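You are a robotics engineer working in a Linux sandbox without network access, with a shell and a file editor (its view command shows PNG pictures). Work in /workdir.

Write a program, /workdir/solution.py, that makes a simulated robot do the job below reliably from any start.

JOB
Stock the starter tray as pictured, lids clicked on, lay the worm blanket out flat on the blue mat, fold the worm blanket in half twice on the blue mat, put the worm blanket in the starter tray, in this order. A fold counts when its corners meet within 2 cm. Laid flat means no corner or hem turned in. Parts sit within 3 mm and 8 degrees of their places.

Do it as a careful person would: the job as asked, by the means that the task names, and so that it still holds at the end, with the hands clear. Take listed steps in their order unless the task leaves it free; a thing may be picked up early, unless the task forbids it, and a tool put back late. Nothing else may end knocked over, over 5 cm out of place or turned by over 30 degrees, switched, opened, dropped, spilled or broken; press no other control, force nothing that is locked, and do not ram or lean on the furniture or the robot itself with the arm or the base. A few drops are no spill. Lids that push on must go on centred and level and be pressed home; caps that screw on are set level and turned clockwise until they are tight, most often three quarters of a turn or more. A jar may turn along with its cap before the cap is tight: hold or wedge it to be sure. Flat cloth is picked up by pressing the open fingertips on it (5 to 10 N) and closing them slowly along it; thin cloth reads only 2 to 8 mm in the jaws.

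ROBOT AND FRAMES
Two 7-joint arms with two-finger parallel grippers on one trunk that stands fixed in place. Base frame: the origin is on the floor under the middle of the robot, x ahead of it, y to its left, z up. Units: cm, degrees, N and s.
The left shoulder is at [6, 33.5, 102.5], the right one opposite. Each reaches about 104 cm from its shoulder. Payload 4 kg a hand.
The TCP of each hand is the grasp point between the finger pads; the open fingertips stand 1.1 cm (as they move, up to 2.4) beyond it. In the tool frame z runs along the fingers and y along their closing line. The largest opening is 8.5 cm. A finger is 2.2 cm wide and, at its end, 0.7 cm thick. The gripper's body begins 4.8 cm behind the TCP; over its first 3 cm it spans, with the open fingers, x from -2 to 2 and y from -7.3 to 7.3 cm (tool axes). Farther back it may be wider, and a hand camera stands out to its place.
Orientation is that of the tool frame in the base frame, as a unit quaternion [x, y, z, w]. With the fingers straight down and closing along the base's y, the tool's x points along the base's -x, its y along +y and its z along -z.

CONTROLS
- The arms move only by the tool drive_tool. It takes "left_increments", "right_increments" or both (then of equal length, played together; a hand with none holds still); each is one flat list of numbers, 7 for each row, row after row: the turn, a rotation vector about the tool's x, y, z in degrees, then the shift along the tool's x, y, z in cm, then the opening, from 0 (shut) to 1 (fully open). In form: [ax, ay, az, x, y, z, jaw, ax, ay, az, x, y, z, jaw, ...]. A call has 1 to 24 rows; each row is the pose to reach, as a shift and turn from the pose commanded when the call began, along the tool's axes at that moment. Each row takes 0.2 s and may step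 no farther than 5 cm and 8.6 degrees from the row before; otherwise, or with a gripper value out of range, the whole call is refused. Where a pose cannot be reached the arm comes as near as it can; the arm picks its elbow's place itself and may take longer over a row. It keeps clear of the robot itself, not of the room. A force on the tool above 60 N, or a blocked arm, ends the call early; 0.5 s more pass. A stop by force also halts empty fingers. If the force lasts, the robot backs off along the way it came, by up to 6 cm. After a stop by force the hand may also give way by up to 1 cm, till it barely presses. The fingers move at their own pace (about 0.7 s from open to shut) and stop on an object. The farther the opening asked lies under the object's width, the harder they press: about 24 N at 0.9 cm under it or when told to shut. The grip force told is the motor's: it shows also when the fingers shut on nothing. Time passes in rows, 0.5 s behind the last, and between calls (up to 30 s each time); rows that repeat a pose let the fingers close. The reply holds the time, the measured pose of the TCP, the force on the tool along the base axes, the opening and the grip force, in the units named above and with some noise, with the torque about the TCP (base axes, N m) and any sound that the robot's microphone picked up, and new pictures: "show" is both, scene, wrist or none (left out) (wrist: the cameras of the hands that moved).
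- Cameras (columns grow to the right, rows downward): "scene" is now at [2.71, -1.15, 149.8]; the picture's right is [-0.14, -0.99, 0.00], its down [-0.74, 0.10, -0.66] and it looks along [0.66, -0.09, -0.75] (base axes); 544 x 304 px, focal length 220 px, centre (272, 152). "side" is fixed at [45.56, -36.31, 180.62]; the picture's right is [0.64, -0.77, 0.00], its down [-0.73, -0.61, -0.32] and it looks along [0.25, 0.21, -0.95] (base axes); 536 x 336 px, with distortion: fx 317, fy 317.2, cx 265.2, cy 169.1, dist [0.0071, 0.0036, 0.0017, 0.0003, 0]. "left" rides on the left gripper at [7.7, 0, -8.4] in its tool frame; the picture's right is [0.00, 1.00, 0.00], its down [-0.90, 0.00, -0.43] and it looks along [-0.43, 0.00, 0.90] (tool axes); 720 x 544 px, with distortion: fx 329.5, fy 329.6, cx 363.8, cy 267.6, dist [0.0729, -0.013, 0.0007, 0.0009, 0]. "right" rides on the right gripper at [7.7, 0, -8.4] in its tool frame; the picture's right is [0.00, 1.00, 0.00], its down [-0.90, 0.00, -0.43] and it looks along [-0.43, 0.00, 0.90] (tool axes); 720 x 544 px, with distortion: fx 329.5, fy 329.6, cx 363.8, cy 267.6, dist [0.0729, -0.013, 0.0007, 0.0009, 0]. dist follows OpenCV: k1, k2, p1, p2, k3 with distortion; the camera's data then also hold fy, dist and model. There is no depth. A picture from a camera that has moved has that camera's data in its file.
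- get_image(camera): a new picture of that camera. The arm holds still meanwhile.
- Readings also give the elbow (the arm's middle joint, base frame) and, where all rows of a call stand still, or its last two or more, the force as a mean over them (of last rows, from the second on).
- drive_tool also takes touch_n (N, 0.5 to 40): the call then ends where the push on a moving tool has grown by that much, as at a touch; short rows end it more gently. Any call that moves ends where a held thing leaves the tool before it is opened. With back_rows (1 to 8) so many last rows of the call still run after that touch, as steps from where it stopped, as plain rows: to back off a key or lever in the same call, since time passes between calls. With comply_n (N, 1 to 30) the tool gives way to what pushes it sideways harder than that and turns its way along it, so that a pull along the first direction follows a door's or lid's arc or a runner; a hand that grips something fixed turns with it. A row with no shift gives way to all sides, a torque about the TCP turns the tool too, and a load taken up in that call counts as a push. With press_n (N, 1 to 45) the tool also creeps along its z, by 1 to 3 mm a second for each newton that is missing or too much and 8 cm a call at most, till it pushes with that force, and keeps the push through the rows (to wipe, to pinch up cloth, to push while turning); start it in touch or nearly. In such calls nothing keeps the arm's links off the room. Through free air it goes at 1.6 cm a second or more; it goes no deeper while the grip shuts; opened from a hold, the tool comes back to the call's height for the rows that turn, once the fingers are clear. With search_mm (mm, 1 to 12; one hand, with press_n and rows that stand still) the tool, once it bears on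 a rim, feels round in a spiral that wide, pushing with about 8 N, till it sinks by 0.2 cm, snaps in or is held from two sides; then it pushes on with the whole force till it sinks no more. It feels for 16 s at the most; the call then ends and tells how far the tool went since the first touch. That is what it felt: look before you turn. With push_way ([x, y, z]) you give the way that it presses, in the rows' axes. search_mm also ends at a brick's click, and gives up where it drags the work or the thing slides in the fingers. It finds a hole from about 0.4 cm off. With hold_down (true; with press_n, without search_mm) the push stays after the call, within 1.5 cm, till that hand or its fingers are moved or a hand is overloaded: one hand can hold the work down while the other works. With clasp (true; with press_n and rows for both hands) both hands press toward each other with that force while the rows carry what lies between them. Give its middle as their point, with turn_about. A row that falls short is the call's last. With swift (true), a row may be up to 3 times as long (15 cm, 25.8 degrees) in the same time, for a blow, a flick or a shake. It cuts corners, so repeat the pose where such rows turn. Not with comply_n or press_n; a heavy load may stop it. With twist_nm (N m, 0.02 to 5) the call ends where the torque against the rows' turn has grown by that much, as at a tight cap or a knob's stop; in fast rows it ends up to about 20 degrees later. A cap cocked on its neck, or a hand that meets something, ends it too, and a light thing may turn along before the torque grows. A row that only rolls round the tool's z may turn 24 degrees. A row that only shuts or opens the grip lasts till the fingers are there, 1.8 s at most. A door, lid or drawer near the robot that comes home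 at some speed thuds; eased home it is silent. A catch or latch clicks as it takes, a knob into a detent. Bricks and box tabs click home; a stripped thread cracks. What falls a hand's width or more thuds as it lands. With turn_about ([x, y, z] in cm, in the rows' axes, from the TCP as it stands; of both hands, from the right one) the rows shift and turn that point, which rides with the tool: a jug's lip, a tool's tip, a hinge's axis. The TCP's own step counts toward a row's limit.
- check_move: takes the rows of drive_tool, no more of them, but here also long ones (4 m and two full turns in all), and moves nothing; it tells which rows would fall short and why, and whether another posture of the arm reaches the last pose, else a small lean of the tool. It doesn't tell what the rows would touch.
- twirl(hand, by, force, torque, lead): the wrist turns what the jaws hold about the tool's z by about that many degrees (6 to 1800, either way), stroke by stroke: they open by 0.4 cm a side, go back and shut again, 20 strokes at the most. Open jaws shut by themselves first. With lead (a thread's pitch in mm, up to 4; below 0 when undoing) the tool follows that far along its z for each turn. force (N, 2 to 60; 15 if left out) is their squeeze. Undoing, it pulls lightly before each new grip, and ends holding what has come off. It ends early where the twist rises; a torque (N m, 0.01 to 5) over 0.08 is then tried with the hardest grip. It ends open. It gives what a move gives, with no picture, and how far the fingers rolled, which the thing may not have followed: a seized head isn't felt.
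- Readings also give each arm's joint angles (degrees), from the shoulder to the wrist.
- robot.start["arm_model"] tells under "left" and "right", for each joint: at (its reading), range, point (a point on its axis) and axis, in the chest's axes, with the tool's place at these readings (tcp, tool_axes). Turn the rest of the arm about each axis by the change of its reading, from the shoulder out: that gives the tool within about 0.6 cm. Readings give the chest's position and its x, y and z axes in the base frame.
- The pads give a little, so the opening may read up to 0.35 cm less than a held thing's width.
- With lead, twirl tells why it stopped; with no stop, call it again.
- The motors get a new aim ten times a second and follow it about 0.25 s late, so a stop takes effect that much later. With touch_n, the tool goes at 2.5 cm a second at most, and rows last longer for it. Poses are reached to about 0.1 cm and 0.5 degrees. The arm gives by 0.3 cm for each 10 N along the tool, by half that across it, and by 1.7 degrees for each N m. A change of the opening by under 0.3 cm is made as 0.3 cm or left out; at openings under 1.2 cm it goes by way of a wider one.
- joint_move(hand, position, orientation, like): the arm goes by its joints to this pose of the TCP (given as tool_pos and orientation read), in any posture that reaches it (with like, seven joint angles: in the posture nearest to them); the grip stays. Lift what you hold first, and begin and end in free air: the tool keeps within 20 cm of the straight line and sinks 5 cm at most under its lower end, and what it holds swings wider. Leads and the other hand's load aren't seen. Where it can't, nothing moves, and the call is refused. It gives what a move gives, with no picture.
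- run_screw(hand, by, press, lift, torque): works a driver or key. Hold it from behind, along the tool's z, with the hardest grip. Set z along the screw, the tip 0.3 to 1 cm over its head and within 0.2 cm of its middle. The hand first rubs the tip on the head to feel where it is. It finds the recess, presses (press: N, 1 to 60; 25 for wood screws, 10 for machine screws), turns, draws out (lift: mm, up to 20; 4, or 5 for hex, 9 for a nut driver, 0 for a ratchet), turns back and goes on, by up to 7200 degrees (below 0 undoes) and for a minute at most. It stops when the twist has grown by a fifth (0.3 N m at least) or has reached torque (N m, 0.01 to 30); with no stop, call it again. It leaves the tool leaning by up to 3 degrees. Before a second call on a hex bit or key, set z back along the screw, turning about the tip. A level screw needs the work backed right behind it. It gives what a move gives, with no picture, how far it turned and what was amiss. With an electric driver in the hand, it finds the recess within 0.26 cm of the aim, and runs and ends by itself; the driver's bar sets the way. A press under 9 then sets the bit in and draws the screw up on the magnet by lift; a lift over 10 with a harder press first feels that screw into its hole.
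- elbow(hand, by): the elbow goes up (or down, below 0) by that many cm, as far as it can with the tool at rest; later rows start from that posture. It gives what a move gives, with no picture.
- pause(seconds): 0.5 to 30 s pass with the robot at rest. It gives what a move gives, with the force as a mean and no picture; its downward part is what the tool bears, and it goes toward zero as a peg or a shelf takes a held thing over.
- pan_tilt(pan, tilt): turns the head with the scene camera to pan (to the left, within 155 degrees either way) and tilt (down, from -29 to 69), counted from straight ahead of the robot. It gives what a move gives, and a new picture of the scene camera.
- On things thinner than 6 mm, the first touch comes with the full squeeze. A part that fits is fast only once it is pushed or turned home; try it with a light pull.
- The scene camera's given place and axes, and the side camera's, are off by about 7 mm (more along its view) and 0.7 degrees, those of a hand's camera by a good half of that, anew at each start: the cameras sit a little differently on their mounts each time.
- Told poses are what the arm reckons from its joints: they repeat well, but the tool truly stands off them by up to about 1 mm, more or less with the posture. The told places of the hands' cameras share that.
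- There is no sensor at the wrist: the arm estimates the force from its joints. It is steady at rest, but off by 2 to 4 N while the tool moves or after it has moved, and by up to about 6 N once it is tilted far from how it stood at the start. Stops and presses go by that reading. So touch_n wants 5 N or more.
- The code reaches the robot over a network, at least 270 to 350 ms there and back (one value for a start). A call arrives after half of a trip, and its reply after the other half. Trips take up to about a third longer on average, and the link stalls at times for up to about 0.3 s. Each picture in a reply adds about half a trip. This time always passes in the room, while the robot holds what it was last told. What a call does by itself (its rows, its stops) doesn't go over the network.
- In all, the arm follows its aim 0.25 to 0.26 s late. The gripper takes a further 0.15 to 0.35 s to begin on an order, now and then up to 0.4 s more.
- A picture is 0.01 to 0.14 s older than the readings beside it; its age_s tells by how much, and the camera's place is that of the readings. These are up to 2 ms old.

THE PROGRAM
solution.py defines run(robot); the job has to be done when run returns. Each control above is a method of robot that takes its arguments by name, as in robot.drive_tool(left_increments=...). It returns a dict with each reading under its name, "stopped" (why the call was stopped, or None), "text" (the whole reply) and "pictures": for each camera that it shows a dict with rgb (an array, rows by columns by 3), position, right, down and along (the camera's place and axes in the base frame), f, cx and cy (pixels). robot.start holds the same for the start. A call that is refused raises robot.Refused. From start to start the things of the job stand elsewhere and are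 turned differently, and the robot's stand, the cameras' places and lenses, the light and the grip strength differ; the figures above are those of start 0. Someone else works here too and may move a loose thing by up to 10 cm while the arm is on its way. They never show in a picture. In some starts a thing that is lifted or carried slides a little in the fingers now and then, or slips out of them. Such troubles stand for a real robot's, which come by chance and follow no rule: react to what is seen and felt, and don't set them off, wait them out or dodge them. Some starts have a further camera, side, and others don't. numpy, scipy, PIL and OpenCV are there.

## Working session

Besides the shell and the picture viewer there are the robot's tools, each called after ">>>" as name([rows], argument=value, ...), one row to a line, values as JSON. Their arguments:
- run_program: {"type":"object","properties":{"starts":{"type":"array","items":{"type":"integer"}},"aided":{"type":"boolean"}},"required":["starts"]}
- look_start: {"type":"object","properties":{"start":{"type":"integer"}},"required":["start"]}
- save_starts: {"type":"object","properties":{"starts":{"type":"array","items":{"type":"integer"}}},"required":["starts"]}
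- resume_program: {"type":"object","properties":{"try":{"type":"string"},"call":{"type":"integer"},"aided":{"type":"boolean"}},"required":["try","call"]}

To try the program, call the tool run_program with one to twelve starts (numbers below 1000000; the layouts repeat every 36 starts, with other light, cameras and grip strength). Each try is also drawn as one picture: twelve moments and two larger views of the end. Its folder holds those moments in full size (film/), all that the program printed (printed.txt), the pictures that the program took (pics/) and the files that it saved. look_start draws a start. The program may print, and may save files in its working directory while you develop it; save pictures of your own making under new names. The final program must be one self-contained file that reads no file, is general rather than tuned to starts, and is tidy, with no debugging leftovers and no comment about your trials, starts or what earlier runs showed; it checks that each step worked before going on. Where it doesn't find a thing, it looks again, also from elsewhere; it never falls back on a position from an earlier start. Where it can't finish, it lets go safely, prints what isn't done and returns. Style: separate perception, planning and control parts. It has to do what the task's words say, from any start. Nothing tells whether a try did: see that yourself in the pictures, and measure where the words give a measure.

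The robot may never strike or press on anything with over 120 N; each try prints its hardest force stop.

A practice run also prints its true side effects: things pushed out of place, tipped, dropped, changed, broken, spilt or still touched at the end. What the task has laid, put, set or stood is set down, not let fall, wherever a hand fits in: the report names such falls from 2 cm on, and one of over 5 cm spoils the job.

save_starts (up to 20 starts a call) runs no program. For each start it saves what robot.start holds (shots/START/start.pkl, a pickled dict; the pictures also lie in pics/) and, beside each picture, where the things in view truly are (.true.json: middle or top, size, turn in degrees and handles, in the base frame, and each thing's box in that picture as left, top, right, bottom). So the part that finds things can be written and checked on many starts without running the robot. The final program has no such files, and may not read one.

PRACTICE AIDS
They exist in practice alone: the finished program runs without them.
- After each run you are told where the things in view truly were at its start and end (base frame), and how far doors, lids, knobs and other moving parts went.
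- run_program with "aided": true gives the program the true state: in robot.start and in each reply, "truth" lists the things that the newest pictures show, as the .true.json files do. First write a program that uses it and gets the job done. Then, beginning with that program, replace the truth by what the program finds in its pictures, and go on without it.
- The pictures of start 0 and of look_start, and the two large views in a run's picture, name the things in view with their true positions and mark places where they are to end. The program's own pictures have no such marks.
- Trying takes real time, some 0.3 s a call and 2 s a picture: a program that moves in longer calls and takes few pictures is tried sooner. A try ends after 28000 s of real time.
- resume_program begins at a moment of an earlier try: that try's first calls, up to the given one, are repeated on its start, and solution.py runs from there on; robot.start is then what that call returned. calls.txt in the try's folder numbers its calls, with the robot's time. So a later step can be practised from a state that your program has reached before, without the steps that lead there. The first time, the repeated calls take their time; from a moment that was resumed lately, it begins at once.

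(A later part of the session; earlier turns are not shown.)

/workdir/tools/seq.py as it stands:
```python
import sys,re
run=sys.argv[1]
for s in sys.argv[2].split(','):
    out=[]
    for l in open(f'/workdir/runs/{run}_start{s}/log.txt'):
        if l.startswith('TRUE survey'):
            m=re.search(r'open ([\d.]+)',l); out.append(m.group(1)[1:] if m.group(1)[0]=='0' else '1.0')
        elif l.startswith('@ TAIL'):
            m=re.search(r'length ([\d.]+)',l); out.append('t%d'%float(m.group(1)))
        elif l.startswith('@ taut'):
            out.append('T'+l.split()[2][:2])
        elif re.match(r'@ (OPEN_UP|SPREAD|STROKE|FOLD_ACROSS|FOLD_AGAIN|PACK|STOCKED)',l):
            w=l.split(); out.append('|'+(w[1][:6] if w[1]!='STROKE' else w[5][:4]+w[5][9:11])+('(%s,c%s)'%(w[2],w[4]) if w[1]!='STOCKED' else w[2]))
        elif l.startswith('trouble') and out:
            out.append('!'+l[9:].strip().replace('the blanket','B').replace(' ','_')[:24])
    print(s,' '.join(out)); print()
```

>>> run_program(starts=[84,85,86,87,88,89,90,91,92,93,94,95], aided=true)

```text
start 84: the program ran to its end; ended at 1193 s after 474 calls; force stops 0; side effects: none; picture: runs/035_start84/film.png
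truly, at the start (base frame, cm): green feed jar middle [61.7, -18.3, 76.7], turned -76.0 degrees; blue grit jar middle [62.5, -25.0, 76.7], turned -90.0 degrees; red lime jar middle [54.8, -25.3, 76.7], turned 126.0 degrees; worm tea bottle middle [61.4, -43.2, 78.2], turned -140.0 degrees; green jar lid middle [59.0, -34.6, 74.7], turned -7.0 degrees; blue jar lid middle [52.3, -41.7, 74.7], turned 125.0 degrees; red jar lid middle [54.4, -18.6, 74.7], turned -18.0 degrees; yellow bottle cap middle [51.8, -7.8, 74.8], turned -147.0 degrees; worm blanket middle [65.1, 13.2, 76.0], its own corners [[63.4, 16.2, 74.3], [64.4, 1.2, 74.4], [64.3, 21.0, 77.0], [64.8, 27.5, 74.3]], 25% lying open; blue mat top [71.5, 9.5, 74.2], turned -90.0 degrees; starter tray top [78.0, -26.3, 74.4], turned -90.0 degrees; starter tray middle [78.0, -29.5, 75.5], turned -90.0 degrees; red bug viewer middle [57.5, 36.0, 76.0], turned -90.0 degrees
truly, at the end (base frame, cm): green feed jar middle [61.7, -18.3, 76.7], turned -76.0 degrees; blue grit jar middle [62.5, -25.0, 76.7], turned -90.0 degrees; red lime jar middle [54.8, -25.3, 76.7], turned 126.0 degrees; worm tea bottle middle [61.4, -43.2, 78.2], turned -140.0 degrees; green jar lid middle [59.0, -34.6, 74.7], turned -7.0 degrees; blue jar lid middle [52.3, -41.7, 74.7], turned 125.0 degrees; red jar lid middle [54.4, -18.6, 74.7], turned -18.0 degrees; yellow bottle cap middle [51.8, -7.8, 74.8], turned -147.0 degrees; worm blanket middle [70.1, 9.6, 74.4], its own corners [[83.5, -9.6, 74.7], [83.6, 27.4, 75.3], [57.5, 28.3, 74.4], [57.3, -8.3, 76.2]], 97% lying open; blue mat top [71.5, 9.5, 74.2], turned -90.0 degrees; starter tray top [77.9, -26.4, 74.4], turned -90.0 degrees; green t-shirt middle [76.2, 41.9, 76.6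], its own corners (two of the hem, then the upper outer ends) [[78.0, 41.1, 74.1], [74.6, 47.0, 74.1], [72.4, 50.6, 74.5], [82.8, 34.6, 74.1]], the middle of its top edge [76.2, 53.4, 74.1], 23% lying open; starter tray middle [77.9, -29.6, 75.5], turned -90.0 degrees; starter kit leaflet middle [101.7, -29.6, 87.3], turned -90.0 degrees; red bug viewer middle [57.5, 36.0, 76.0], turned -90.0 degrees; yellow bug viewer middle [57.5, 44.5, 76.0], turned -90.0 degrees
CRASH SystemError: out of time

start 85: the program ran to its end; ended at 1055 s after 398 calls; force stops 0; side effects: blanket is still touched; picture: runs/035_start85/film.png
truly, at the start (base frame, cm): green feed jar middle [62.6, -15.1, 76.7], turned -8.0 degrees; blue grit jar middle [52.2, 1.6, 76.9], turned -111.0 degrees; red lime jar middle [63.2, -46.0, 76.7], turned -149.0 degrees; worm tea bottle middle [63.3, -40.0, 78.2], turned 11.0 degrees; green jar lid middle [56.6, -31.1, 74.7], turned 81.0 degrees; blue jar lid middle [56.8, -38.1, 74.7], turned -19.0 degrees; red jar lid middle [59.7, -24.4, 74.7], turned -109.0 degrees; yellow bottle cap middle [56.4, -18.6, 74.8], turned 24.0 degrees; worm blanket middle [65.8, 6.7, 76.2], its own corners [[66.0, 10.8, 74.3], [58.1, -1.7, 76.2], [71.4, 11.2, 78.8], [71.8, 18.0, 74.3]], 25% lying open; blue mat top [71.5, 9.5, 74.2], turned -90.0 degrees; starter tray top [78.0, -26.3, 74.4], turned -90.0 degrees; starter tray middle [78.0, -29.5, 75.5], turned -90.0 degrees; red bug viewer middle [57.5, 36.0, 76.0], turned -90.0 degrees
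truly, at the end (base frame, cm): green feed jar middle [63.6, -18.4, 75.8], turned -105.0 degrees; blue grit jar middle [52.2, 1.6, 76.9], turned -111.0 degrees; red lime jar middle [63.2, -46.0, 76.7], turned -149.0 degrees; worm tea bottle middle [63.3, -40.0, 78.2], turned 11.0 degrees; green jar lid middle [56.6, -31.1, 74.7], turned 81.0 degrees; blue jar lid middle [56.8, -38.1, 74.7], turned -19.0 degrees; red jar lid middle [59.7, -24.4, 74.7], turned -109.0 degrees; yellow bottle cap middle [56.4, -18.6, 74.8], turned 24.0 degrees; worm blanket middle [62.6, 20.4, 86.8], its own corners [[64.9, 7.0, 76.0], [59.6, 23.3, 82.6], [62.0, 30.5, 102.8], [57.5, 18.1, 76.2]], 16% lying open; blue mat top [71.5, 9.5, 74.2], turned -90.0 degrees; starter tray top [78.0, -26.3, 74.4], turned -90.0 degrees; red bug viewer middle [57.5, 36.0, 76.0], turned -90.0 degrees; yellow bug viewer middle [57.5, 44.5, 76.0], turned -90.0 degrees; green t-shirt middle [76.2, 41.9, 76.6], its own corners (two of the hem, then the upper outer ends) [[78.0, 41.1, 74.1], [74.6, 47.0, 74.1], [72.4, 50.6, 74.5], [82.8, 34.6, 74.1]], the middle of its top edge [76.2, 53.4, 74.1], 23% lying open; starter tray middle [78.0, -29.5, 75.5], turned -90.0 degrees
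CRASH SystemError: out of time

start 86: the program ran to its end; ended at 1011 s after 385 calls; force stops 0; side effects: blanket is still touched; picture: runs/035_start86/film.png
truly, at the start (base frame, cm): green feed jar middle [63.2, -15.9, 76.7], turned -88.0 degrees; blue grit jar middle [63.0, -37.0, 76.7], turned -161.0 degrees; red lime jar middle [55.4, -42.0, 76.7], turned 12.0 degrees; worm tea bottle middle [61.6, -43.7, 78.2], turned 69.0 degrees; green jar lid middle [58.8, -28.6, 74.7], turned -62.0 degrees; blue jar lid middle [55.8, -35.0, 74.7], turned -94.0 degrees; red jar lid middle [55.9, -20.1, 74.7], turned -106.0 degrees; yellow bottle cap middle [54.4, -14.7, 74.8], turned -79.0 degrees; worm blanket middle [72.2, 12.2, 76.3], its own corners [[71.6, 15.7, 74.3], [62.7, 5.4, 75.9], [75.4, 17.3, 75.9], [78.2, 22.4, 75.2]], 24% lying open; blue mat top [71.5, 9.5, 74.2], turned -90.0 degrees; starter tray top [78.0, -26.3, 74.4], turned -90.0 degrees; red bug viewer middle [57.5, 36.0, 76.0], turned -90.0 degrees; yellow bug viewer middle [57.5, 44.5, 76.0], turned -90.0 degrees; green t-shirt middle [76.2, 41.9, 76.6], its own corners (two of the hem, then the upper outer ends) [[78.0, 41.1, 74.1], [74.6, 47.0, 74.1], [72.4, 50.6, 74.5], [82.8, 34.6, 74.1]], the middle of its top edge [76.2, 53.4, 74.1], 23% lying open
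truly, at the end (base frame, cm): green feed jar middle [62.5, -12.4, 75.9], turned -160.0 degrees; blue grit jar middle [63.0, -37.0, 76.7], turned -161.0 degrees; red lime jar middle [55.4, -42.0, 76.7], turned 12.0 degrees; worm tea bottle middle [61.6, -43.7, 78.2], turned 69.0 degrees; green jar lid middle [58.8, -28.6, 74.7], turned -62.0 degrees; blue jar lid middle [55.8, -35.0, 74.7], turned -94.0 degrees; red jar lid middle [55.9, -20.1, 74.7], turned -106.0 degrees; yellow bottle cap middle [54.3, -14.7, 74.8], turned -79.0 degrees; worm blanket middle [65.8, 6.0, 88.2], its own corners [[62.9, -0.2, 74.5], [66.1, 18.1, 97.0], [66.8, 13.9, 76.9], [65.0, -5.4, 97.8]], 19% lying open; starter tray top [78.0, -26.3, 74.4], turned -90.0 degrees; red bug viewer middle [57.5, 36.0, 76.0], turned -90.0 degrees; green t-shirt middle [76.2, 41.9, 76.6], its own corners (two of the hem, then the upper outer ends) [[78.0, 41.1, 74.1], [74.6, 47.0, 74.1], [72.4, 50.6, 74.5], [82.8, 34.6, 74.1]], the middle of its top edge [76.2, 53.4, 74.1], 23% lying open; yellow bug viewer middle [57.5, 44.5, 76.0], turned -90.0 degrees; starter tray middle [78.0, -29.5, 75.5], turned -90.0 degrees
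CRASH SystemError: out of time

start 87: the program ran to its end; ended at 1055 s after 397 calls; force stops 0; side effects: blanket is still touched; picture: runs/035_start87/film.png
truly, at the start (base frame, cm): green feed jar middle [63.4, -19.2, 76.7], turned -90.0 degrees; blue grit jar middle [59.2, -38.7, 76.7], turned 20.0 degrees; red lime jar middle [62.5, -29.0, 76.7], turned -99.0 degrees; worm tea bottle middle [58.8, -44.5, 78.2], turned -90.0 degrees; green jar lid middle [55.6, -32.5, 74.7], turned -95.0 degrees; blue jar lid middle [53.0, -40.2, 74.7], turned 79.0 degrees; red jar lid middle [57.9, -17.4, 74.7], turned -86.0 degrees; yellow bottle cap middle [52.4, -17.8, 74.8], turned 24.0 degrees; worm blanket middle [71.5, 10.5, 76.5], its own corners [[70.3, 14.7, 74.4], [65.6, 0.5, 74.3], [71.9, 16.3, 79.5], [76.0, 23.1, 74.3]], 22% lying open; starter tray top [78.0, -26.3, 74.4], turned -90.0 degrees; starter tray middle [78.0, -29.5, 75.5], turned -90.0 degrees; red bug viewer middle [57.5, 36.0, 76.0], turned -90.0 degrees; yellow bug viewer middle [57.5, 44.5, 76.0], turned -90.0 degrees
truly, at the end (base frame, cm): green feed jar middle [63.4, -19.2, 76.7], turned -90.0 degrees; blue grit jar middle [59.2, -38.7, 76.7], turned 20.0 degrees; red lime jar middle [62.5, -29.0, 76.7], turned -99.0 degrees; worm tea bottle middle [58.8, -44.5, 78.2], turned -90.0 degrees; green jar lid middle [55.6, -32.5, 74.7], turned -95.0 degrees; blue jar lid middle [53.0, -40.2, 74.7], turned 79.0 degrees; red jar lid middle [57.9, -17.4, 74.7], turned -86.0 degrees; yellow bottle cap middle [52.4, -17.8, 74.8], turned 24.0 degrees; worm blanket middle [80.8, 6.4, 95.4], its own corners [[78.4, -0.4, 81.7], [81.9, 27.9, 102.4], [79.0,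 14.2, 81.8], [79.6, -14.9, 102.3]], 19% lying open; blue mat top [71.5, 9.5, 74.2], turned -90.0 degrees; starter tray top [78.0, -26.3, 74.4], turned -90.0 degrees; green t-shirt middle [76.2, 41.9, 76.6], its own corners (two of the hem, then the upper outer ends) [[78.0, 41.1, 74.1], [74.6, 47.0, 74.1], [72.4, 50.6, 74.5], [82.8, 34.6, 74.1]], the middle of its top edge [76.2, 53.4, 74.1], 23% lying open; starter tray middle [78.0, -29.5, 75.5], turned -90.0 degrees; starter kit leaflet middle [103.1, -30.1, 87.3], turned -90.0 degrees; red bug viewer middle [57.5, 36.0, 76.0], turned -90.0 degrees; yellow bug viewer middle [57.5, 44.5, 76.0], turned -90.0 degrees
CRASH SystemError: out of time

start 88: the program ran to its end; ended at 1175 s after 439 calls; force stops 0; side effects: blanket is still touched; picture: runs/035_start88/film.png
truly, at the start (base frame, cm): green feed jar middle [61.8, -18.8, 76.7], turned -27.0 degrees; blue grit jar middle [63.5, -24.8, 76.7], turned -96.0 degrees; red lime jar middle [53.3, -44.9, 76.7], turned -163.0 degrees; worm tea bottle middle [60.2, -40.7, 78.2], turned 16.0 degrees; green jar lid middle [58.8, -31.5, 74.7], turned 172.0 degrees; blue jar lid middle [53.6, -38.9, 74.7], turned -72.0 degrees; red jar lid middle [53.8, -21.3, 74.7], turned 27.0 degrees; yellow bottle cap middle [55.0, -14.6, 74.8], turned 123.0 degrees; worm blanket middle [65.9, 9.8, 76.5], its own corners [[63.7, 12.1, 74.3], [60.8, -2.7, 75.7], [69.2, 17.7, 76.3], [68.9, 20.7, 74.3]], 24% lying open; blue mat top [71.5, 9.5, 74.2], turned -90.0 degrees; starter tray top [78.0, -26.3, 74.4], turned -90.0 degrees; red bug viewer middle [57.5, 36.0, 76.0], turned -90.0 degrees; yellow bug viewer middle [57.5, 44.5, 76.0], turned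 -90.0 degrees; green t-shirt middle [76.2, 41.9, 76.6], its own corners (two of the hem, then the upper outer ends) [[78.0, 41.1, 74.1], [74.6, 47.0, 74.1], [72.4, 50.6, 74.5], [82.8, 34.6, 74.1]], the middle of its top edge [76.2, 53.4, 74.1], 23% lying open
truly, at the end (base frame, cm): green feed jar middle [61.8, -18.8, 76.7], turned -27.0 degrees; blue grit jar middle [63.5, -24.8, 76.7], turned -96.0 degrees; red lime jar middle [53.3, -44.9, 76.7], turned -163.0 degrees; worm tea bottle middle [60.2, -40.7, 78.2], turned 16.0 degrees; green jar lid middle [58.8, -31.5, 74.7], turned 172.0 degrees; blue jar lid middle [53.6, -38.9, 74.7], turned -72.0 degrees; red jar lid middle [53.8, -21.3, 74.7], turned 27.0 degrees; yellow bottle cap middle [53.3, -15.6, 74.8], turned 164.0 degrees; worm blanket middle [65.7, 4.8, 74.8], its own corners [[72.5, 13.7, 74.7], [72.6, 14.3, 74.6], [72.0, 13.3, 74.3], [69.9, 11.7, 74.5]], 24% lying open; blue mat top [71.5, 9.5, 74.2], turned -90.0 degrees; starter tray top [78.0, -26.3, 74.4], turned -90.0 degrees; red bug viewer middle [57.5, 36.0, 76.0], turned -90.0 degrees; yellow bug viewer middle [57.5, 44.5, 76.0], turned -90.0 degrees; green t-shirt middle [76.2, 41.9, 76.6], its own corners (two of the hem, then the upper outer ends) [[78.0, 41.1, 74.1], [74.6, 47.0, 74.1], [72.4, 50.6, 74.5], [82.8, 34.6, 74.1]], the middle of its top edge [76.2, 53.4, 74.1], 23% lying open; starter tray middle [78.0, -29.5, 75.5], turned -90.0 degrees
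CRASH SystemError: out of time

start 89: the program ran to its end; ended at 1101 s after 400 calls; force stops 0; side effects: blanket is still touched; picture: runs/035_start89/film.png
truly, at the start (base frame, cm): green feed jar middle [61.4, -14.8, 76.7], turned -97.0 degrees; blue grit jar middle [62.8, -29.9, 76.7], turned -56.0 degrees; red lime jar middle [55.4, -37.4, 76.7], turned -166.0 degrees; worm tea bottle middle [55.1, -45.0, 78.2], turned -24.0 degrees; green jar lid middle [55.2, -30.7, 74.7], turned -78.0 degrees; blue jar lid middle [62.4, -41.9, 74.7], turned 117.0 degrees; red jar lid middle [58.7, -22.7, 74.7], turned -85.0 degrees; yellow bottle cap middle [54.5, -15.9, 74.8], turned 99.0 degrees; worm blanket middle [76.5, 11.6, 76.5], its own corners [[77.4, 15.5, 74.5], [68.0, 3.6, 74.4], [83.2, 17.1, 76.8], [84.3, 22.9, 74.3]], 23% lying open; blue mat top [71.5, 9.5, 74.2], turned -90.0 degrees; starter tray top [78.0, -26.3, 74.4], turned -90.0 degrees; red bug viewer middle [57.5, 36.0, 76.0], turned -90.0 degrees; yellow bug viewer middle [57.5, 44.5, 76.0], turned -90.0 degrees; green t-shirt middle [76.2, 41.9, 76.6], its own corners (two of the hem, then the upper outer ends) [[78.0, 41.1, 74.1], [74.6, 47.0, 74.1], [72.4, 50.6, 74.5], [82.8, 34.6, 74.1]], the middle of its top edge [76.2, 53.4, 74.1], 23% lying open
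truly, at the end (base frame, cm): green feed jar middle [61.5, -17.4, 75.8], turned -86.0 degrees; blue grit jar middle [62.8, -29.9, 76.7], turned -56.0 degrees; red lime jar middle [55.4, -37.4, 76.7], turned -166.0 degrees; worm tea bottle middle [55.1, -45.0, 78.2], turned -24.0 degrees; green jar lid middle [55.2, -30.7, 74.7], turned -78.0 degrees; blue jar lid middle [62.4, -41.9, 74.7], turned 117.0 degrees; red jar lid middle [58.7, -22.7, 74.7], turned -85.0 degrees; yellow bottle cap middle [54.3, -16.0, 74.8], turned 99.0 degrees; worm blanket middle [69.1, 10.2, 74.4], its own corners [[82.4, -6.8, 75.6], [82.5, 27.1, 75.5], [55.6, 27.8, 74.6], [55.1, -6.8, 74.7]], 92% lying open; starter tray top [78.0, -26.3, 74.4], turned -90.0 degrees; red bug viewer middle [57.5, 36.0, 76.0], turned -90.0 degrees; green t-shirt middle [76.2, 41.9, 76.6], its own corners (two of the hem, then the upper outer ends) [[78.0, 41.1, 74.1], [74.6, 47.0, 74.1], [72.4, 50.6, 74.5], [82.8, 34.6, 74.1]], the middle of its top edge [76.2, 53.4, 74.1], 23% lying open; yellow bug viewer middle [57.5, 44.5, 76.0], turned -90.0 degrees; starter tray middle [78.0, -29.5, 75.5], turned -90.0 degrees; starter kit leaflet middle [102.6, -26.9, 87.3], turned -88.0 degrees
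CRASH SystemError: out of time

start 90: the program ran to its end; ended at 1113 s after 438 calls; force stops 1, the hardest at 60 N; side effects: none; picture: runs/035_start90/film.png
truly, at the start (base frame, cm): green feed jar middle [62.3, -20.9, 76.7], turned -85.0 degrees; blue grit jar middle [59.5, -28.1, 76.7], turned 108.0 degrees; red lime jar middle [55.2, -34.5, 76.7], turned 177.0 degrees; worm tea bottle middle [62.3, -42.2, 78.2], turned -89.0 degrees; green jar lid middle [54.3, -43.5, 74.7], turned -179.0 degrees; blue jar lid middle [53.0, -28.8, 74.7], turned -6.0 degrees; red jar lid middle [56.0, -18.4, 74.7], turned -99.0 degrees; yellow bottle cap middle [60.0, -33.9, 74.8], turned 97.0 degrees; worm blanket middle [72.1, 1.1, 76.5], its own corners [[70.7, 4.9, 74.3], [68.4, -9.7, 74.3], [68.6, 4.9, 79.1], [76.1, 14.7, 74.3]], 22% lying open; blue mat top [71.5, 9.5, 74.2], turned -90.0 degrees; starter tray top [78.0, -26.3, 74.4], turned -90.0 degrees; red bug viewer middle [57.5, 36.0, 76.0], turned -90.0 degrees; starter tray middle [78.0, -29.5, 75.5], turned -90.0 degrees; yellow bug viewer middle [57.5, 44.5, 76.0], turned -90.0 degrees
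truly, at the end (base frame, cm): green feed jar middle [62.3, -20.9, 76.7], turned -85.0 degrees; blue grit jar middle [59.5, -28.1, 76.7], turned 108.0 degrees; red lime jar middle [55.2, -34.5, 76.7], turned 177.0 degrees; worm tea bottle middle [62.3, -42.2, 78.2], turned -89.0 degrees; green jar lid middle [54.3, -43.5, 74.7], turned -179.0 degrees; blue jar lid middle [53.0, -28.8, 74.7], turned -6.0 degrees; red jar lid middle [56.0, -18.4, 74.7], turned -99.0 degrees; yellow bottle cap middle [60.0, -33.9, 74.8], turned 97.0 degrees; worm blanket middle [60.7, 1.5, 75.2], its own corners [[63.9, 7.7, 74.3], [65.4, -4.2, 74.9], [66.5, -2.0, 75.4], [52.3, 10.9, 74.1]], 29% lying open; blue mat top [71.5, 9.5, 74.2], turned -90.0 degrees; starter tray top [78.0, -26.3, 74.4], turned -90.0 degrees; red bug viewer middle [57.5, 36.0, 76.0], turned -90.0 degrees; yellow bug viewer middle [57.5, 44.5, 76.0], turned -90.0 degrees; starter tray middle [78.0, -29.5, 75.5], turned -90.0 degrees; green t-shirt middle [76.2, 41.9, 76.6], its own corners (two of the hem, then the upper outer ends) [[78.0, 41.1, 74.1], [74.6, 47.0, 74.1], [72.4, 50.6, 74.5], [82.8, 34.6, 74.1]], the middle of its top edge [76.2, 53.4, 74.1], 23% lying open
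CRASH SystemError: out of time

start 91: the program ran to its end; ended at 1013 s after 356 calls; force stops 0; side effects: blanket is still touched; picture: runs/035_start91/film.png
truly, at the start (base frame, cm): green feed jar middle [62.3, -17.6, 76.7], turned -89.0 degrees; blue grit jar middle [63.1, -28.5, 76.7], turned -91.0 degrees; red lime jar middle [62.7, -34.4, 76.7], turned -62.0 degrees; worm tea bottle middle [56.2, -44.7, 78.2], turned -120.0 degrees; green jar lid middle [57.3, -27.8, 74.7], turned -80.0 degrees; blue jar lid middle [56.3, -37.2, 74.7], turned -86.0 degrees; red jar lid middle [55.6, -20.4, 74.7], turned -76.0 degrees; yellow bottle cap middle [54.9, -14.2, 74.8], turned -87.0 degrees; worm blanket middle [70.1, 13.3, 76.3], its own corners [[67.9, 16.3, 74.4], [67.7, 1.2, 74.5], [69.2, 20.3, 75.7], [70.1, 27.7, 74.3]], 23% lying open; blue mat top [71.5, 9.5, 74.2], turned -90.0 degrees; starter tray top [78.0, -26.3, 74.4], turned -90.0 degrees; red bug viewer middle [57.5, 36.0, 76.0], turned -90.0 degrees; starter tray middle [78.0, -29.5, 75.5], turned -90.0 degrees; yellow bug viewer middle [57.5, 44.5, 76.0], turned -90.0 degrees
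truly, at the end (base frame, cm): green feed jar middle [62.3, -17.6, 76.7], turned -89.0 degrees; blue grit jar middle [63.1, -28.5, 76.7], turned -91.0 degrees; red lime jar middle [62.7, -34.4, 76.7], turned -62.0 degrees; worm tea bottle middle [56.2, -44.7, 78.2], turned -120.0 degrees; green jar lid middle [57.3, -27.8, 74.7], turned -80.0 degrees; blue jar lid middle [56.3, -37.2, 74.7], turned -86.0 degrees; red jar lid middle [55.6, -20.4, 74.7], turned -76.0 degrees; yellow bottle cap middle [54.5, -14.2, 74.8], turned -89.0 degrees; worm blanket middle [65.9, 5.8, 74.8], its own corners [[69.5, 12.8, 76.7], [71.8, 13.7, 75.9], [71.2, 15.5, 74.6], [70.2, 14.0, 74.3]], 23% lying open; blue mat top [71.5, 9.5, 74.2], turned -90.0 degrees; starter tray top [78.0, -26.3, 74.4], turned -90.0 degrees; red bug viewer middle [57.5, 36.0, 76.0], turned -90.0 degrees; green t-shirt middle [76.2, 41.9, 76.6], its own corners (two of the hem, then the upper outer ends) [[78.0, 41.1, 74.1], [74.6, 47.0, 74.1], [72.4, 50.6, 74.5], [82.8, 34.6, 74.1]], the middle of its top edge [76.2, 53.4, 74.1], 23% lying open; yellow bug viewer middle [57.5, 44.5, 76.0], turned -90.0 degrees; starter tray middle [78.0, -29.5, 75.5], turned -90.0 degrees
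CRASH SystemError: out of time

start 92: the program ran to its end; ended at 999 s after 382 calls; force stops 0; side effects: blanket is still touched; picture: runs/035_start92/film.png
truly, at the start (base frame, cm): green feed jar middle [63.3, -19.0, 76.7], turned -84.0 degrees; blue grit jar middle [61.0, -26.9, 76.7], turned -74.0 degrees; red lime jar middle [62.9, -37.3, 76.7], turned 67.0 degrees; worm tea bottle middle [53.8, -44.6, 78.2], turned -158.0 degrees; green jar lid middle [54.6, -31.3, 74.7], turned -3.0 degrees; blue jar lid middle [55.9, -38.0, 74.7], turned 37.0 degrees; red jar lid middle [55.9, -20.4, 74.7], turned -78.0 degrees; yellow bottle cap middle [56.5, -15.1, 74.8], turned -102.0 degrees; worm blanket middle [68.8, 9.6, 76.3], its own corners [[66.7, 12.5, 74.3], [64.1, -2.4, 74.7], [66.6, 14.2, 79.0], [72.0, 21.1, 74.3]], 22% lying open; starter tray top [78.0, -26.3, 74.4], turned -90.0 degrees; red bug viewer middle [57.5, 36.0, 76.0], turned -90.0 degrees; starter tray middle [78.0, -29.5, 75.5], turned -90.0 degrees; yellow bug viewer middle [57.5, 44.5, 76.0], turned -90.0 degrees
truly, at the end (base frame, cm): green feed jar middle [63.3, -19.0, 76.7], turned -84.0 degrees; blue grit jar middle [61.0, -26.9, 76.7], turned -74.0 degrees; red lime jar middle [62.9, -37.3, 76.7], turned 67.0 degrees; worm tea bottle middle [53.8, -44.6, 78.2], turned -158.0 degrees; green jar lid middle [54.6, -31.3, 74.7], turned -3.0 degrees; blue jar lid middle [55.9, -38.0, 74.7], turned 37.0 degrees; red jar lid middle [55.9, -20.4, 74.7], turned -78.0 degrees; yellow bottle cap middle [57.0, -15.3, 74.8], turned -95.0 degrees; worm blanket middle [65.8, 5.3, 74.7], its own corners [[71.8, 14.2, 74.3], [72.7, 13.9, 74.6], [72.7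, 14.3, 75.6], [71.6, 14.1, 75.8]], 24% lying open; blue mat top [71.5, 9.5, 74.2], turned -90.0 degrees; starter tray top [78.0, -26.3, 74.4], turned -90.0 degrees; red bug viewer middle [57.5, 36.0, 76.0], turned -90.0 degrees; yellow bug viewer middle [57.5, 44.5, 76.0], turned -90.0 degrees; green t-shirt middle [76.2, 41.9, 76.6], its own corners (two of the hem, then the upper outer ends) [[78.0, 41.1, 74.1], [74.6, 47.0, 74.1], [72.4, 50.6, 74.5], [82.8, 34.6, 74.1]], the middle of its top edge [76.2, 53.4, 74.1], 23% lying open; starter tray middle [78.0, -29.5, 75.5], turned -90.0 degrees
CRASH SystemError: out of time

start 93: the program ran to its end; ended at 1031 s after 392 calls; force stops 0; side effects: blanket is still touched; picture: runs/035_start93/film.png
truly, at the start (base frame, cm): green feed jar middle [62.4, -17.6, 76.7], turned -1.0 degrees; blue grit jar middle [62.4, -23.1, 76.7], turned 174.0 degrees; red lime jar middle [55.7, -36.8, 76.7], turned -49.0 degrees; worm tea bottle middle [60.3, -44.5, 78.2], turned -61.0 degrees; green jar lid middle [58.8, -29.8, 74.7], turned -104.0 degrees; blue jar lid middle [53.0, -44.1, 74.7], turned 118.0 degrees; red jar lid middle [56.8, -22.5, 74.7], turned -90.0 degrees; yellow bottle cap middle [55.6, -17.2, 74.8], turned 146.0 degrees; worm blanket middle [72.7, 12.1, 76.3], its own corners [[72.0, 15.6, 74.3], [67.3, 0.9, 74.3], [68.4, 16.2, 79.1], [78.4, 25.5, 74.3]], 23% lying open; blue mat top [71.5, 9.5, 74.2], turned -90.0 degrees; starter tray top [78.0, -26.3, 74.4], turned -90.0 degrees; red bug viewer middle [57.5, 36.0, 76.0], turned -90.0 degrees; yellow bug viewer middle [57.5, 44.5, 76.0], turned -90.0 degrees; starter tray middle [78.0, -29.5, 75.5], turned -90.0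 degrees; green t-shirt middle [76.2, 41.9, 76.6], its own corners (two of the hem, then the upper outer ends) [[78.0, 41.1, 74.1], [74.6, 47.0, 74.1], [72.4, 50.6, 74.5], [82.8, 34.6, 74.1]], the middle of its top edge [76.2, 53.4, 74.1], 23% lying open
truly, at the end (base frame, cm): green feed jar middle [62.4, -17.6, 76.7], turned -1.0 degrees; blue grit jar middle [62.4, -23.1, 76.7], turned 174.0 degrees; red lime jar middle [55.7, -36.8, 76.7], turned -49.0 degrees; worm tea bottle middle [60.3, -44.5, 78.2], turned -61.0 degrees; green jar lid middle [58.8, -29.8, 74.7], turned -104.0 degrees; blue jar lid middle [53.0, -44.1, 74.7], turned 118.0 degrees; red jar lid middle [56.8, -22.5, 74.7], turned -90.0 degrees; yellow bottle cap middle [55.5, -17.3, 74.8], turned 145.0 degrees; worm blanket middle [71.3, 9.9, 74.6], its own corners [[55.5, -8.5, 74.2], [62.4, 28.8, 74.3], [84.7, 24.7, 75.1], [83.1, -8.0, 75.1]], 86% lying open; blue mat top [71.5, 9.5, 74.2], turned -90.0 degrees; starter tray top [78.0, -26.3, 74.4], turned -90.0 degrees; red bug viewer middle [57.5, 36.0, 76.0], turned -90.0 degrees; yellow bug viewer middle [57.5, 44.5, 76.0], turned -90.0 degrees; green t-shirt middle [76.2, 41.9, 76.6], its own corners (two of the hem, then the upper outer ends) [[78.0, 41.1, 74.1], [74.6, 47.0, 74.1], [72.4, 50.6, 74.5], [82.8, 34.6, 74.1]], the middle of its top edge [76.2, 53.4, 74.1], 23% lying open; starter tray middle [78.0, -29.5, 75.5], turned -90.0 degrees
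CRASH SystemError: out of time

start 94: the program ran to its end; ended at 1035 s after 364 calls; force stops 0; side effects: blanket is still touched; picture: runs/035_start94/film.png
truly, at the start (base frame, cm): green feed jar middle [60.7, -18.7, 76.7], turned -80.0 degrees; blue grit jar middle [61.4, -26.9, 76.7], turned -91.0 degrees; red lime jar middle [62.1, -32.8, 76.7], turned -78.0 degrees; worm tea bottle middle [61.5, -42.8, 78.2], turned -113.0 degrees; green jar lid middle [55.1, -25.0, 74.7], turned 51.0 degrees; blue jar lid middle [54.1, -36.7, 74.7], turned -92.0 degrees; red jar lid middle [53.9, -43.6, 74.7], turned -111.0 degrees; yellow bottle cap middle [54.1, -13.2, 74.8], turned -94.0 degrees; worm blanket middle [75.5, 12.0, 76.3], its own corners [[74.0, 16.2, 74.3], [71.0, 1.7, 74.4], [74.9, 13.7, 80.2], [76.4, 25.1, 74.3]], 22% lying open; blue mat top [71.5, 9.5, 74.2], turned -90.0 degrees; starter tray top [78.0, -26.3, 74.4], turned -90.0 degrees; red bug viewer middle [57.5, 36.0, 76.0], turned -90.0 degrees; starter tray middle [78.0, -29.5, 75.5], turned -90.0 degrees; yellow bug viewer middle [57.5, 44.5, 76.0], turned -90.0 degrees
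truly, at the end (base frame, cm): green feed jar middle [60.7, -18.7, 76.7], turned -80.0 degrees; blue grit jar middle [61.4, -26.9, 76.7], turned -91.0 degrees; red lime jar middle [62.1, -32.8, 76.7], turned -78.0 degrees; worm tea bottle middle [61.5, -42.8, 78.2], turned -113.0 degrees; green jar lid middle [55.1, -25.0, 74.7], turned 51.0 degrees; blue jar lid middle [54.1, -36.7, 74.7], turned -92.0 degrees; red jar lid middle [53.9, -43.6, 74.7], turned -111.0 degrees; yellow bottle cap middle [51.5, -10.3, 74.8], turned -71.0 degrees; worm blanket middle [68.8, 6.8, 74.6], its own corners [[55.7, 15.6, 74.6], [56.5, 15.5, 75.0], [80.5, 17.2, 75.5], [80.4, 16.7, 74.3]], 47% lying open; blue mat top [71.5, 9.5, 74.2], turned -90.0 degrees; starter tray top [78.0, -26.3, 74.4], turned -90.0 degrees; red bug viewer middle [57.5, 36.0, 76.0], turned -90.0 degrees; green t-shirt middle [76.2, 41.9, 76.6], its own corners (two of the hem, then the upper outer ends) [[78.0, 41.1, 74.1], [74.6, 47.0, 74.1], [72.4, 50.6, 74.5], [82.8, 34.6, 74.1]], the middle of its top edge [76.2, 53.4, 74.1], 23% lying open; yellow bug viewer middle [57.5, 44.5, 76.0], turned -90.0 degrees; starter tray middle [78.0, -29.5, 75.5], turned -90.0 degrees
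CRASH SystemError: out of time

start 95: the program ran to its end; ended at 1119 s after 415 calls; force stops 0; side effects: blanket is still touched; picture: runs/035_start95/film.png
truly, at the start (base frame, cm): green feed jar middle [59.6, -14.8, 76.7], turned -45.0 degrees; blue grit jar middle [60.6, -26.7, 76.7], turned 88.0 degrees; red lime jar middle [52.9, -43.9, 76.7], turned 123.0 degrees; worm tea bottle middle [59.5, -44.0, 78.2], turned 104.0 degrees; green jar lid middle [54.7, -27.5, 74.7], turned 165.0 degrees; blue jar lid middle [59.9, -37.2, 74.7], turned 62.0 degrees; red jar lid middle [58.1, -21.2, 74.7], turned -87.0 degrees; yellow bottle cap middle [52.2, -19.1, 74.8], turned 87.0 degrees; worm blanket middle [70.7, 3.4, 76.4], its own corners [[69.8, 5.5, 74.3], [65.8, -9.2, 74.3], [66.5, 2.5, 80.0], [75.0, 13.3, 74.3]], 22% lying open; blue mat top [71.5, 9.5, 74.2], turned -90.0 degrees; starter tray top [78.0, -26.3, 74.4], turned -90.0 degrees; red bug viewer middle [57.5, 36.0, 76.0], turned -90.0 degrees; starter tray middle [78.0, -29.5, 75.5], turned -90.0 degrees; yellow bug viewer middle [57.5, 44.5, 76.0], turned -90.0 degrees; green t-shirt middle [76.2, 41.9, 76.6], its own corners (two of the hem, then the upper outer ends) [[78.0, 41.1, 74.1], [74.6, 47.0, 74.1], [72.4, 50.6, 74.5], [82.8, 34.6, 74.1]], the middle of its top edge [76.2, 53.4, 74.1], 23% lying open
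truly, at the end (base frame, cm): green feed jar middle [53.8, -16.4, 76.7], turned -17.0 degrees; blue grit jar middle [60.6, -26.7, 76.7], turned 88.0 degrees; worm tea bottle middle [59.5, -44.0, 78.2], turned 104.0 degrees; green jar lid middle [54.7, -27.5, 74.7], turned 165.0 degrees; blue jar lid middle [59.9, -37.2, 74.7], turned 62.0 degrees; red jar lid middle [58.1, -21.2, 74.7], turned -87.0 degrees; yellow bottle cap middle [52.2, -19.1, 74.8], turned 87.0 degrees; worm blanket middle [60.9, 8.7, 75.2], its own corners [[71.6, 17.5, 74.3], [55.5, -11.9, 74.5], [72.4, 2.5, 74.5], [63.2, 16.7, 74.5]], 42% lying open; blue mat top [71.5, 9.5, 74.2], turned -90.0 degrees; starter tray top [78.0, -26.3, 74.4], turned -90.0 degrees; red bug viewer middle [57.5, 36.0, 76.0], turned -90.0 degrees; green t-shirt middle [76.2, 41.9, 76.6], its own corners (two of the hem, then the upper outer ends) [[78.0, 41.1, 74.1], [74.6, 47.0, 74.1], [72.4, 50.6, 74.5], [82.8, 34.6, 74.1]], the middle of its top edge [76.2, 53.4, 74.1], 23% lying open; yellow bug viewer middle [57.5, 44.5, 76.0], turned -90.0 degrees
CRASH SystemError: out of time
```

```bash
cd /workdir; python tools/seq.py 035 84,85,86,87,88,89,90,91,92,93,94,95 2>&1 | cut -c1-260 | head -300
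```

```text
84 .25 |OPEN_U(t54,c23) t40 T40 .52 |SPREAD(t136,c49) T30 .83 |wipe(t186,c67) .9 |wipe(t201,c74) .93 |wipe(t220,c81) .94 |unro_u(t236,c88) .85 |wipe(t250,c94) .93 |wipe(t267,c101) .98 |wipe(t282,c108) 1.0 |wipe(t298,c115) .99 |FOLD_A(t313,c122) |FOLD_A(t350,c1

85 .25 |OPEN_U(t55,c23) t35 t48 T40 .57 |SPREAD(t173,c61) T35 .94 |wipe(t229,c78) .99 |FOLD_A(t245,c85) |FOLD_A(t279,c97) .51 .26 |pat_(t369,c133) |PACK(t379,c137) .26 !the_fingers_did_not_catc .24 |pat_(t430,c161) |PACK(t440,c165) .24 !the_fingers_did_not_cat

86 .24 |OPEN_U(t52,c23) t34 t36 t38 T19 t37 T40 .53 |SPREAD(t273,c97) T30 .77 |wipe(t322,c115) .86 |wipe(t339,c122) .9 |wipe(t358,c129) .92 |unro_u(t374,c136) .79 |wipe(t391,c143) .84 |wipe(t409,c150) .91 |wipe(t428,c157) .93 |wipe(t446,c164) .94 |unro_u(t463,

87 .22 |OPEN_U(t53,c23) t32 t38 T37 t42 T40 .56 |SPREAD(t224,c83) T34 .89 |wipe(t273,c101) .99 |unro_u(t289,c108) .97 |wipe(t302,c114) .98 |FOLD_A(t318,c121) |FOLD_A(t355,c133) .51 !the_fingers_did_not_catc |FOLD_A(t432,c162) .46 |dres(t434,c164) .46 |dres(t44

88 .24 |OPEN_U(t51,c23) t32 t45 T40 .54 |SPREAD(t175,c66) T34 .89 |SPREAD(t222,c85) !stopped_in_row_4_(right_ .87 |wipe(t260,c100) .99 |unro_u(t276,c107) .94 |wipe(t295,c115) .98 |wipe(t312,c122) .99 |unro_u(t328,c129) .94 |wipe(t347,c137) .97 |wipe(t364,c144)

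89 .23 |OPEN_U(t53,c23) t36 t38 T40 .55 |SPREAD(t176,c62) T35 .85 |SPREAD(t228,c80) T35 .91 |wipe(t286,c97) .97 |wipe(t303,c104) .99 |FOLD_A(t320,c111) |FOLD_A(t360,c123) .5 .26 |pat_(t443,c159) |PACK(t453,c163) .26 .25 .25 .25 |OPEN_U(t530,c201) t38 T35 t39 T

90 .22 |OPEN_U(t51,c23) t37 T37 t46 T40 .56 |SPREAD(t185,c66) T32 .85 |SPREAD(t238,c85) T35 .88 |wipe(t284,c102) .96 |unro_u(t299,c109) .91 |wipe(t314,c115) .96 |wipe(t332,c122) 1.0 |unro_u(t349,c129) .99 |wipe(t363,c135) 1.0 |unro_u(t379,c142) .97 |wipe(t392,

91 .23 |OPEN_U(t52,c23) t41 T40 .52 |SPREAD(t134,c49) T29 .7 |SPREAD(t187,c68) !stopped_in_row_1_(left_h T27 .68 |SPREAD(t233,c88) T27 .67 |OPEN_U(t283,c106) !stopped_in_row_1_(left_h t26 t36 t35 t44 T38 .51 |OPEN_U(t514,c180) t37 T40 .5 |OPEN_U(t597,c205) t44

92 .22 |OPEN_U(t52,c23) t27 t35 t40 T40 .56 |SPREAD(t229,c83) T28 .79 |SPREAD(t285,c102) T35 .85 |wipe(t333,c119) .96 |wipe(t348,c126) 1.0 |FOLD_A(t365,c133) |FOLD_A(t397,c145) .51 !stopped_in_row_4_(left_h .27 |pat_(t463,c175) |PACK(t472,c179) .27 !the_corner

93 .23 |OPEN_U(t50,c23) t36 t45 T40 .54 |SPREAD(t168,c62) T32 .9 |wipe(t224,c80) .99 |FOLD_A(t240,c87) |FOLD_A(t277,c99) .5 .26 |pat_(t346,c128) |PACK(t354,c132) .26 .26 .26 .26 |OPEN_U(t432,c170) t43 T40 .55 |SPREAD(t512,c195) !the_fingers_did_not_catc .54 |S

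94 .22 |OPEN_U(t50,c23) t37 t39 T40 .52 |SPREAD(t170,c62) T31 .8 |SPREAD(t238,c81) T35 .84 |wipe(t291,c98) .96 |wipe(t307,c105) 1.0 |FOLD_A(t325,c112) |FOLD_A(t364,c124) .51 .26 |pat_(t438,c153) |PACK(t448,c157) .26 .26 .26 .26 |OPEN_U(t525,c195) t38 !stopped_

95 .22 |OPEN_U(t50,c23) t25 !stopped_in_row_3_(right_ t33 t47 T40 .56 |SPREAD(t223,c83) !the_fingers_did_not_catc .56 |SPREAD(t270,c102) T35 !B_slipped_out_of_the_fin .26 |OPEN_U(t320,c121) t47 T40 .57 |SPREAD(t393,c146) T33 .77 |SPREAD(t440,c165) T35 .85 |wip
```

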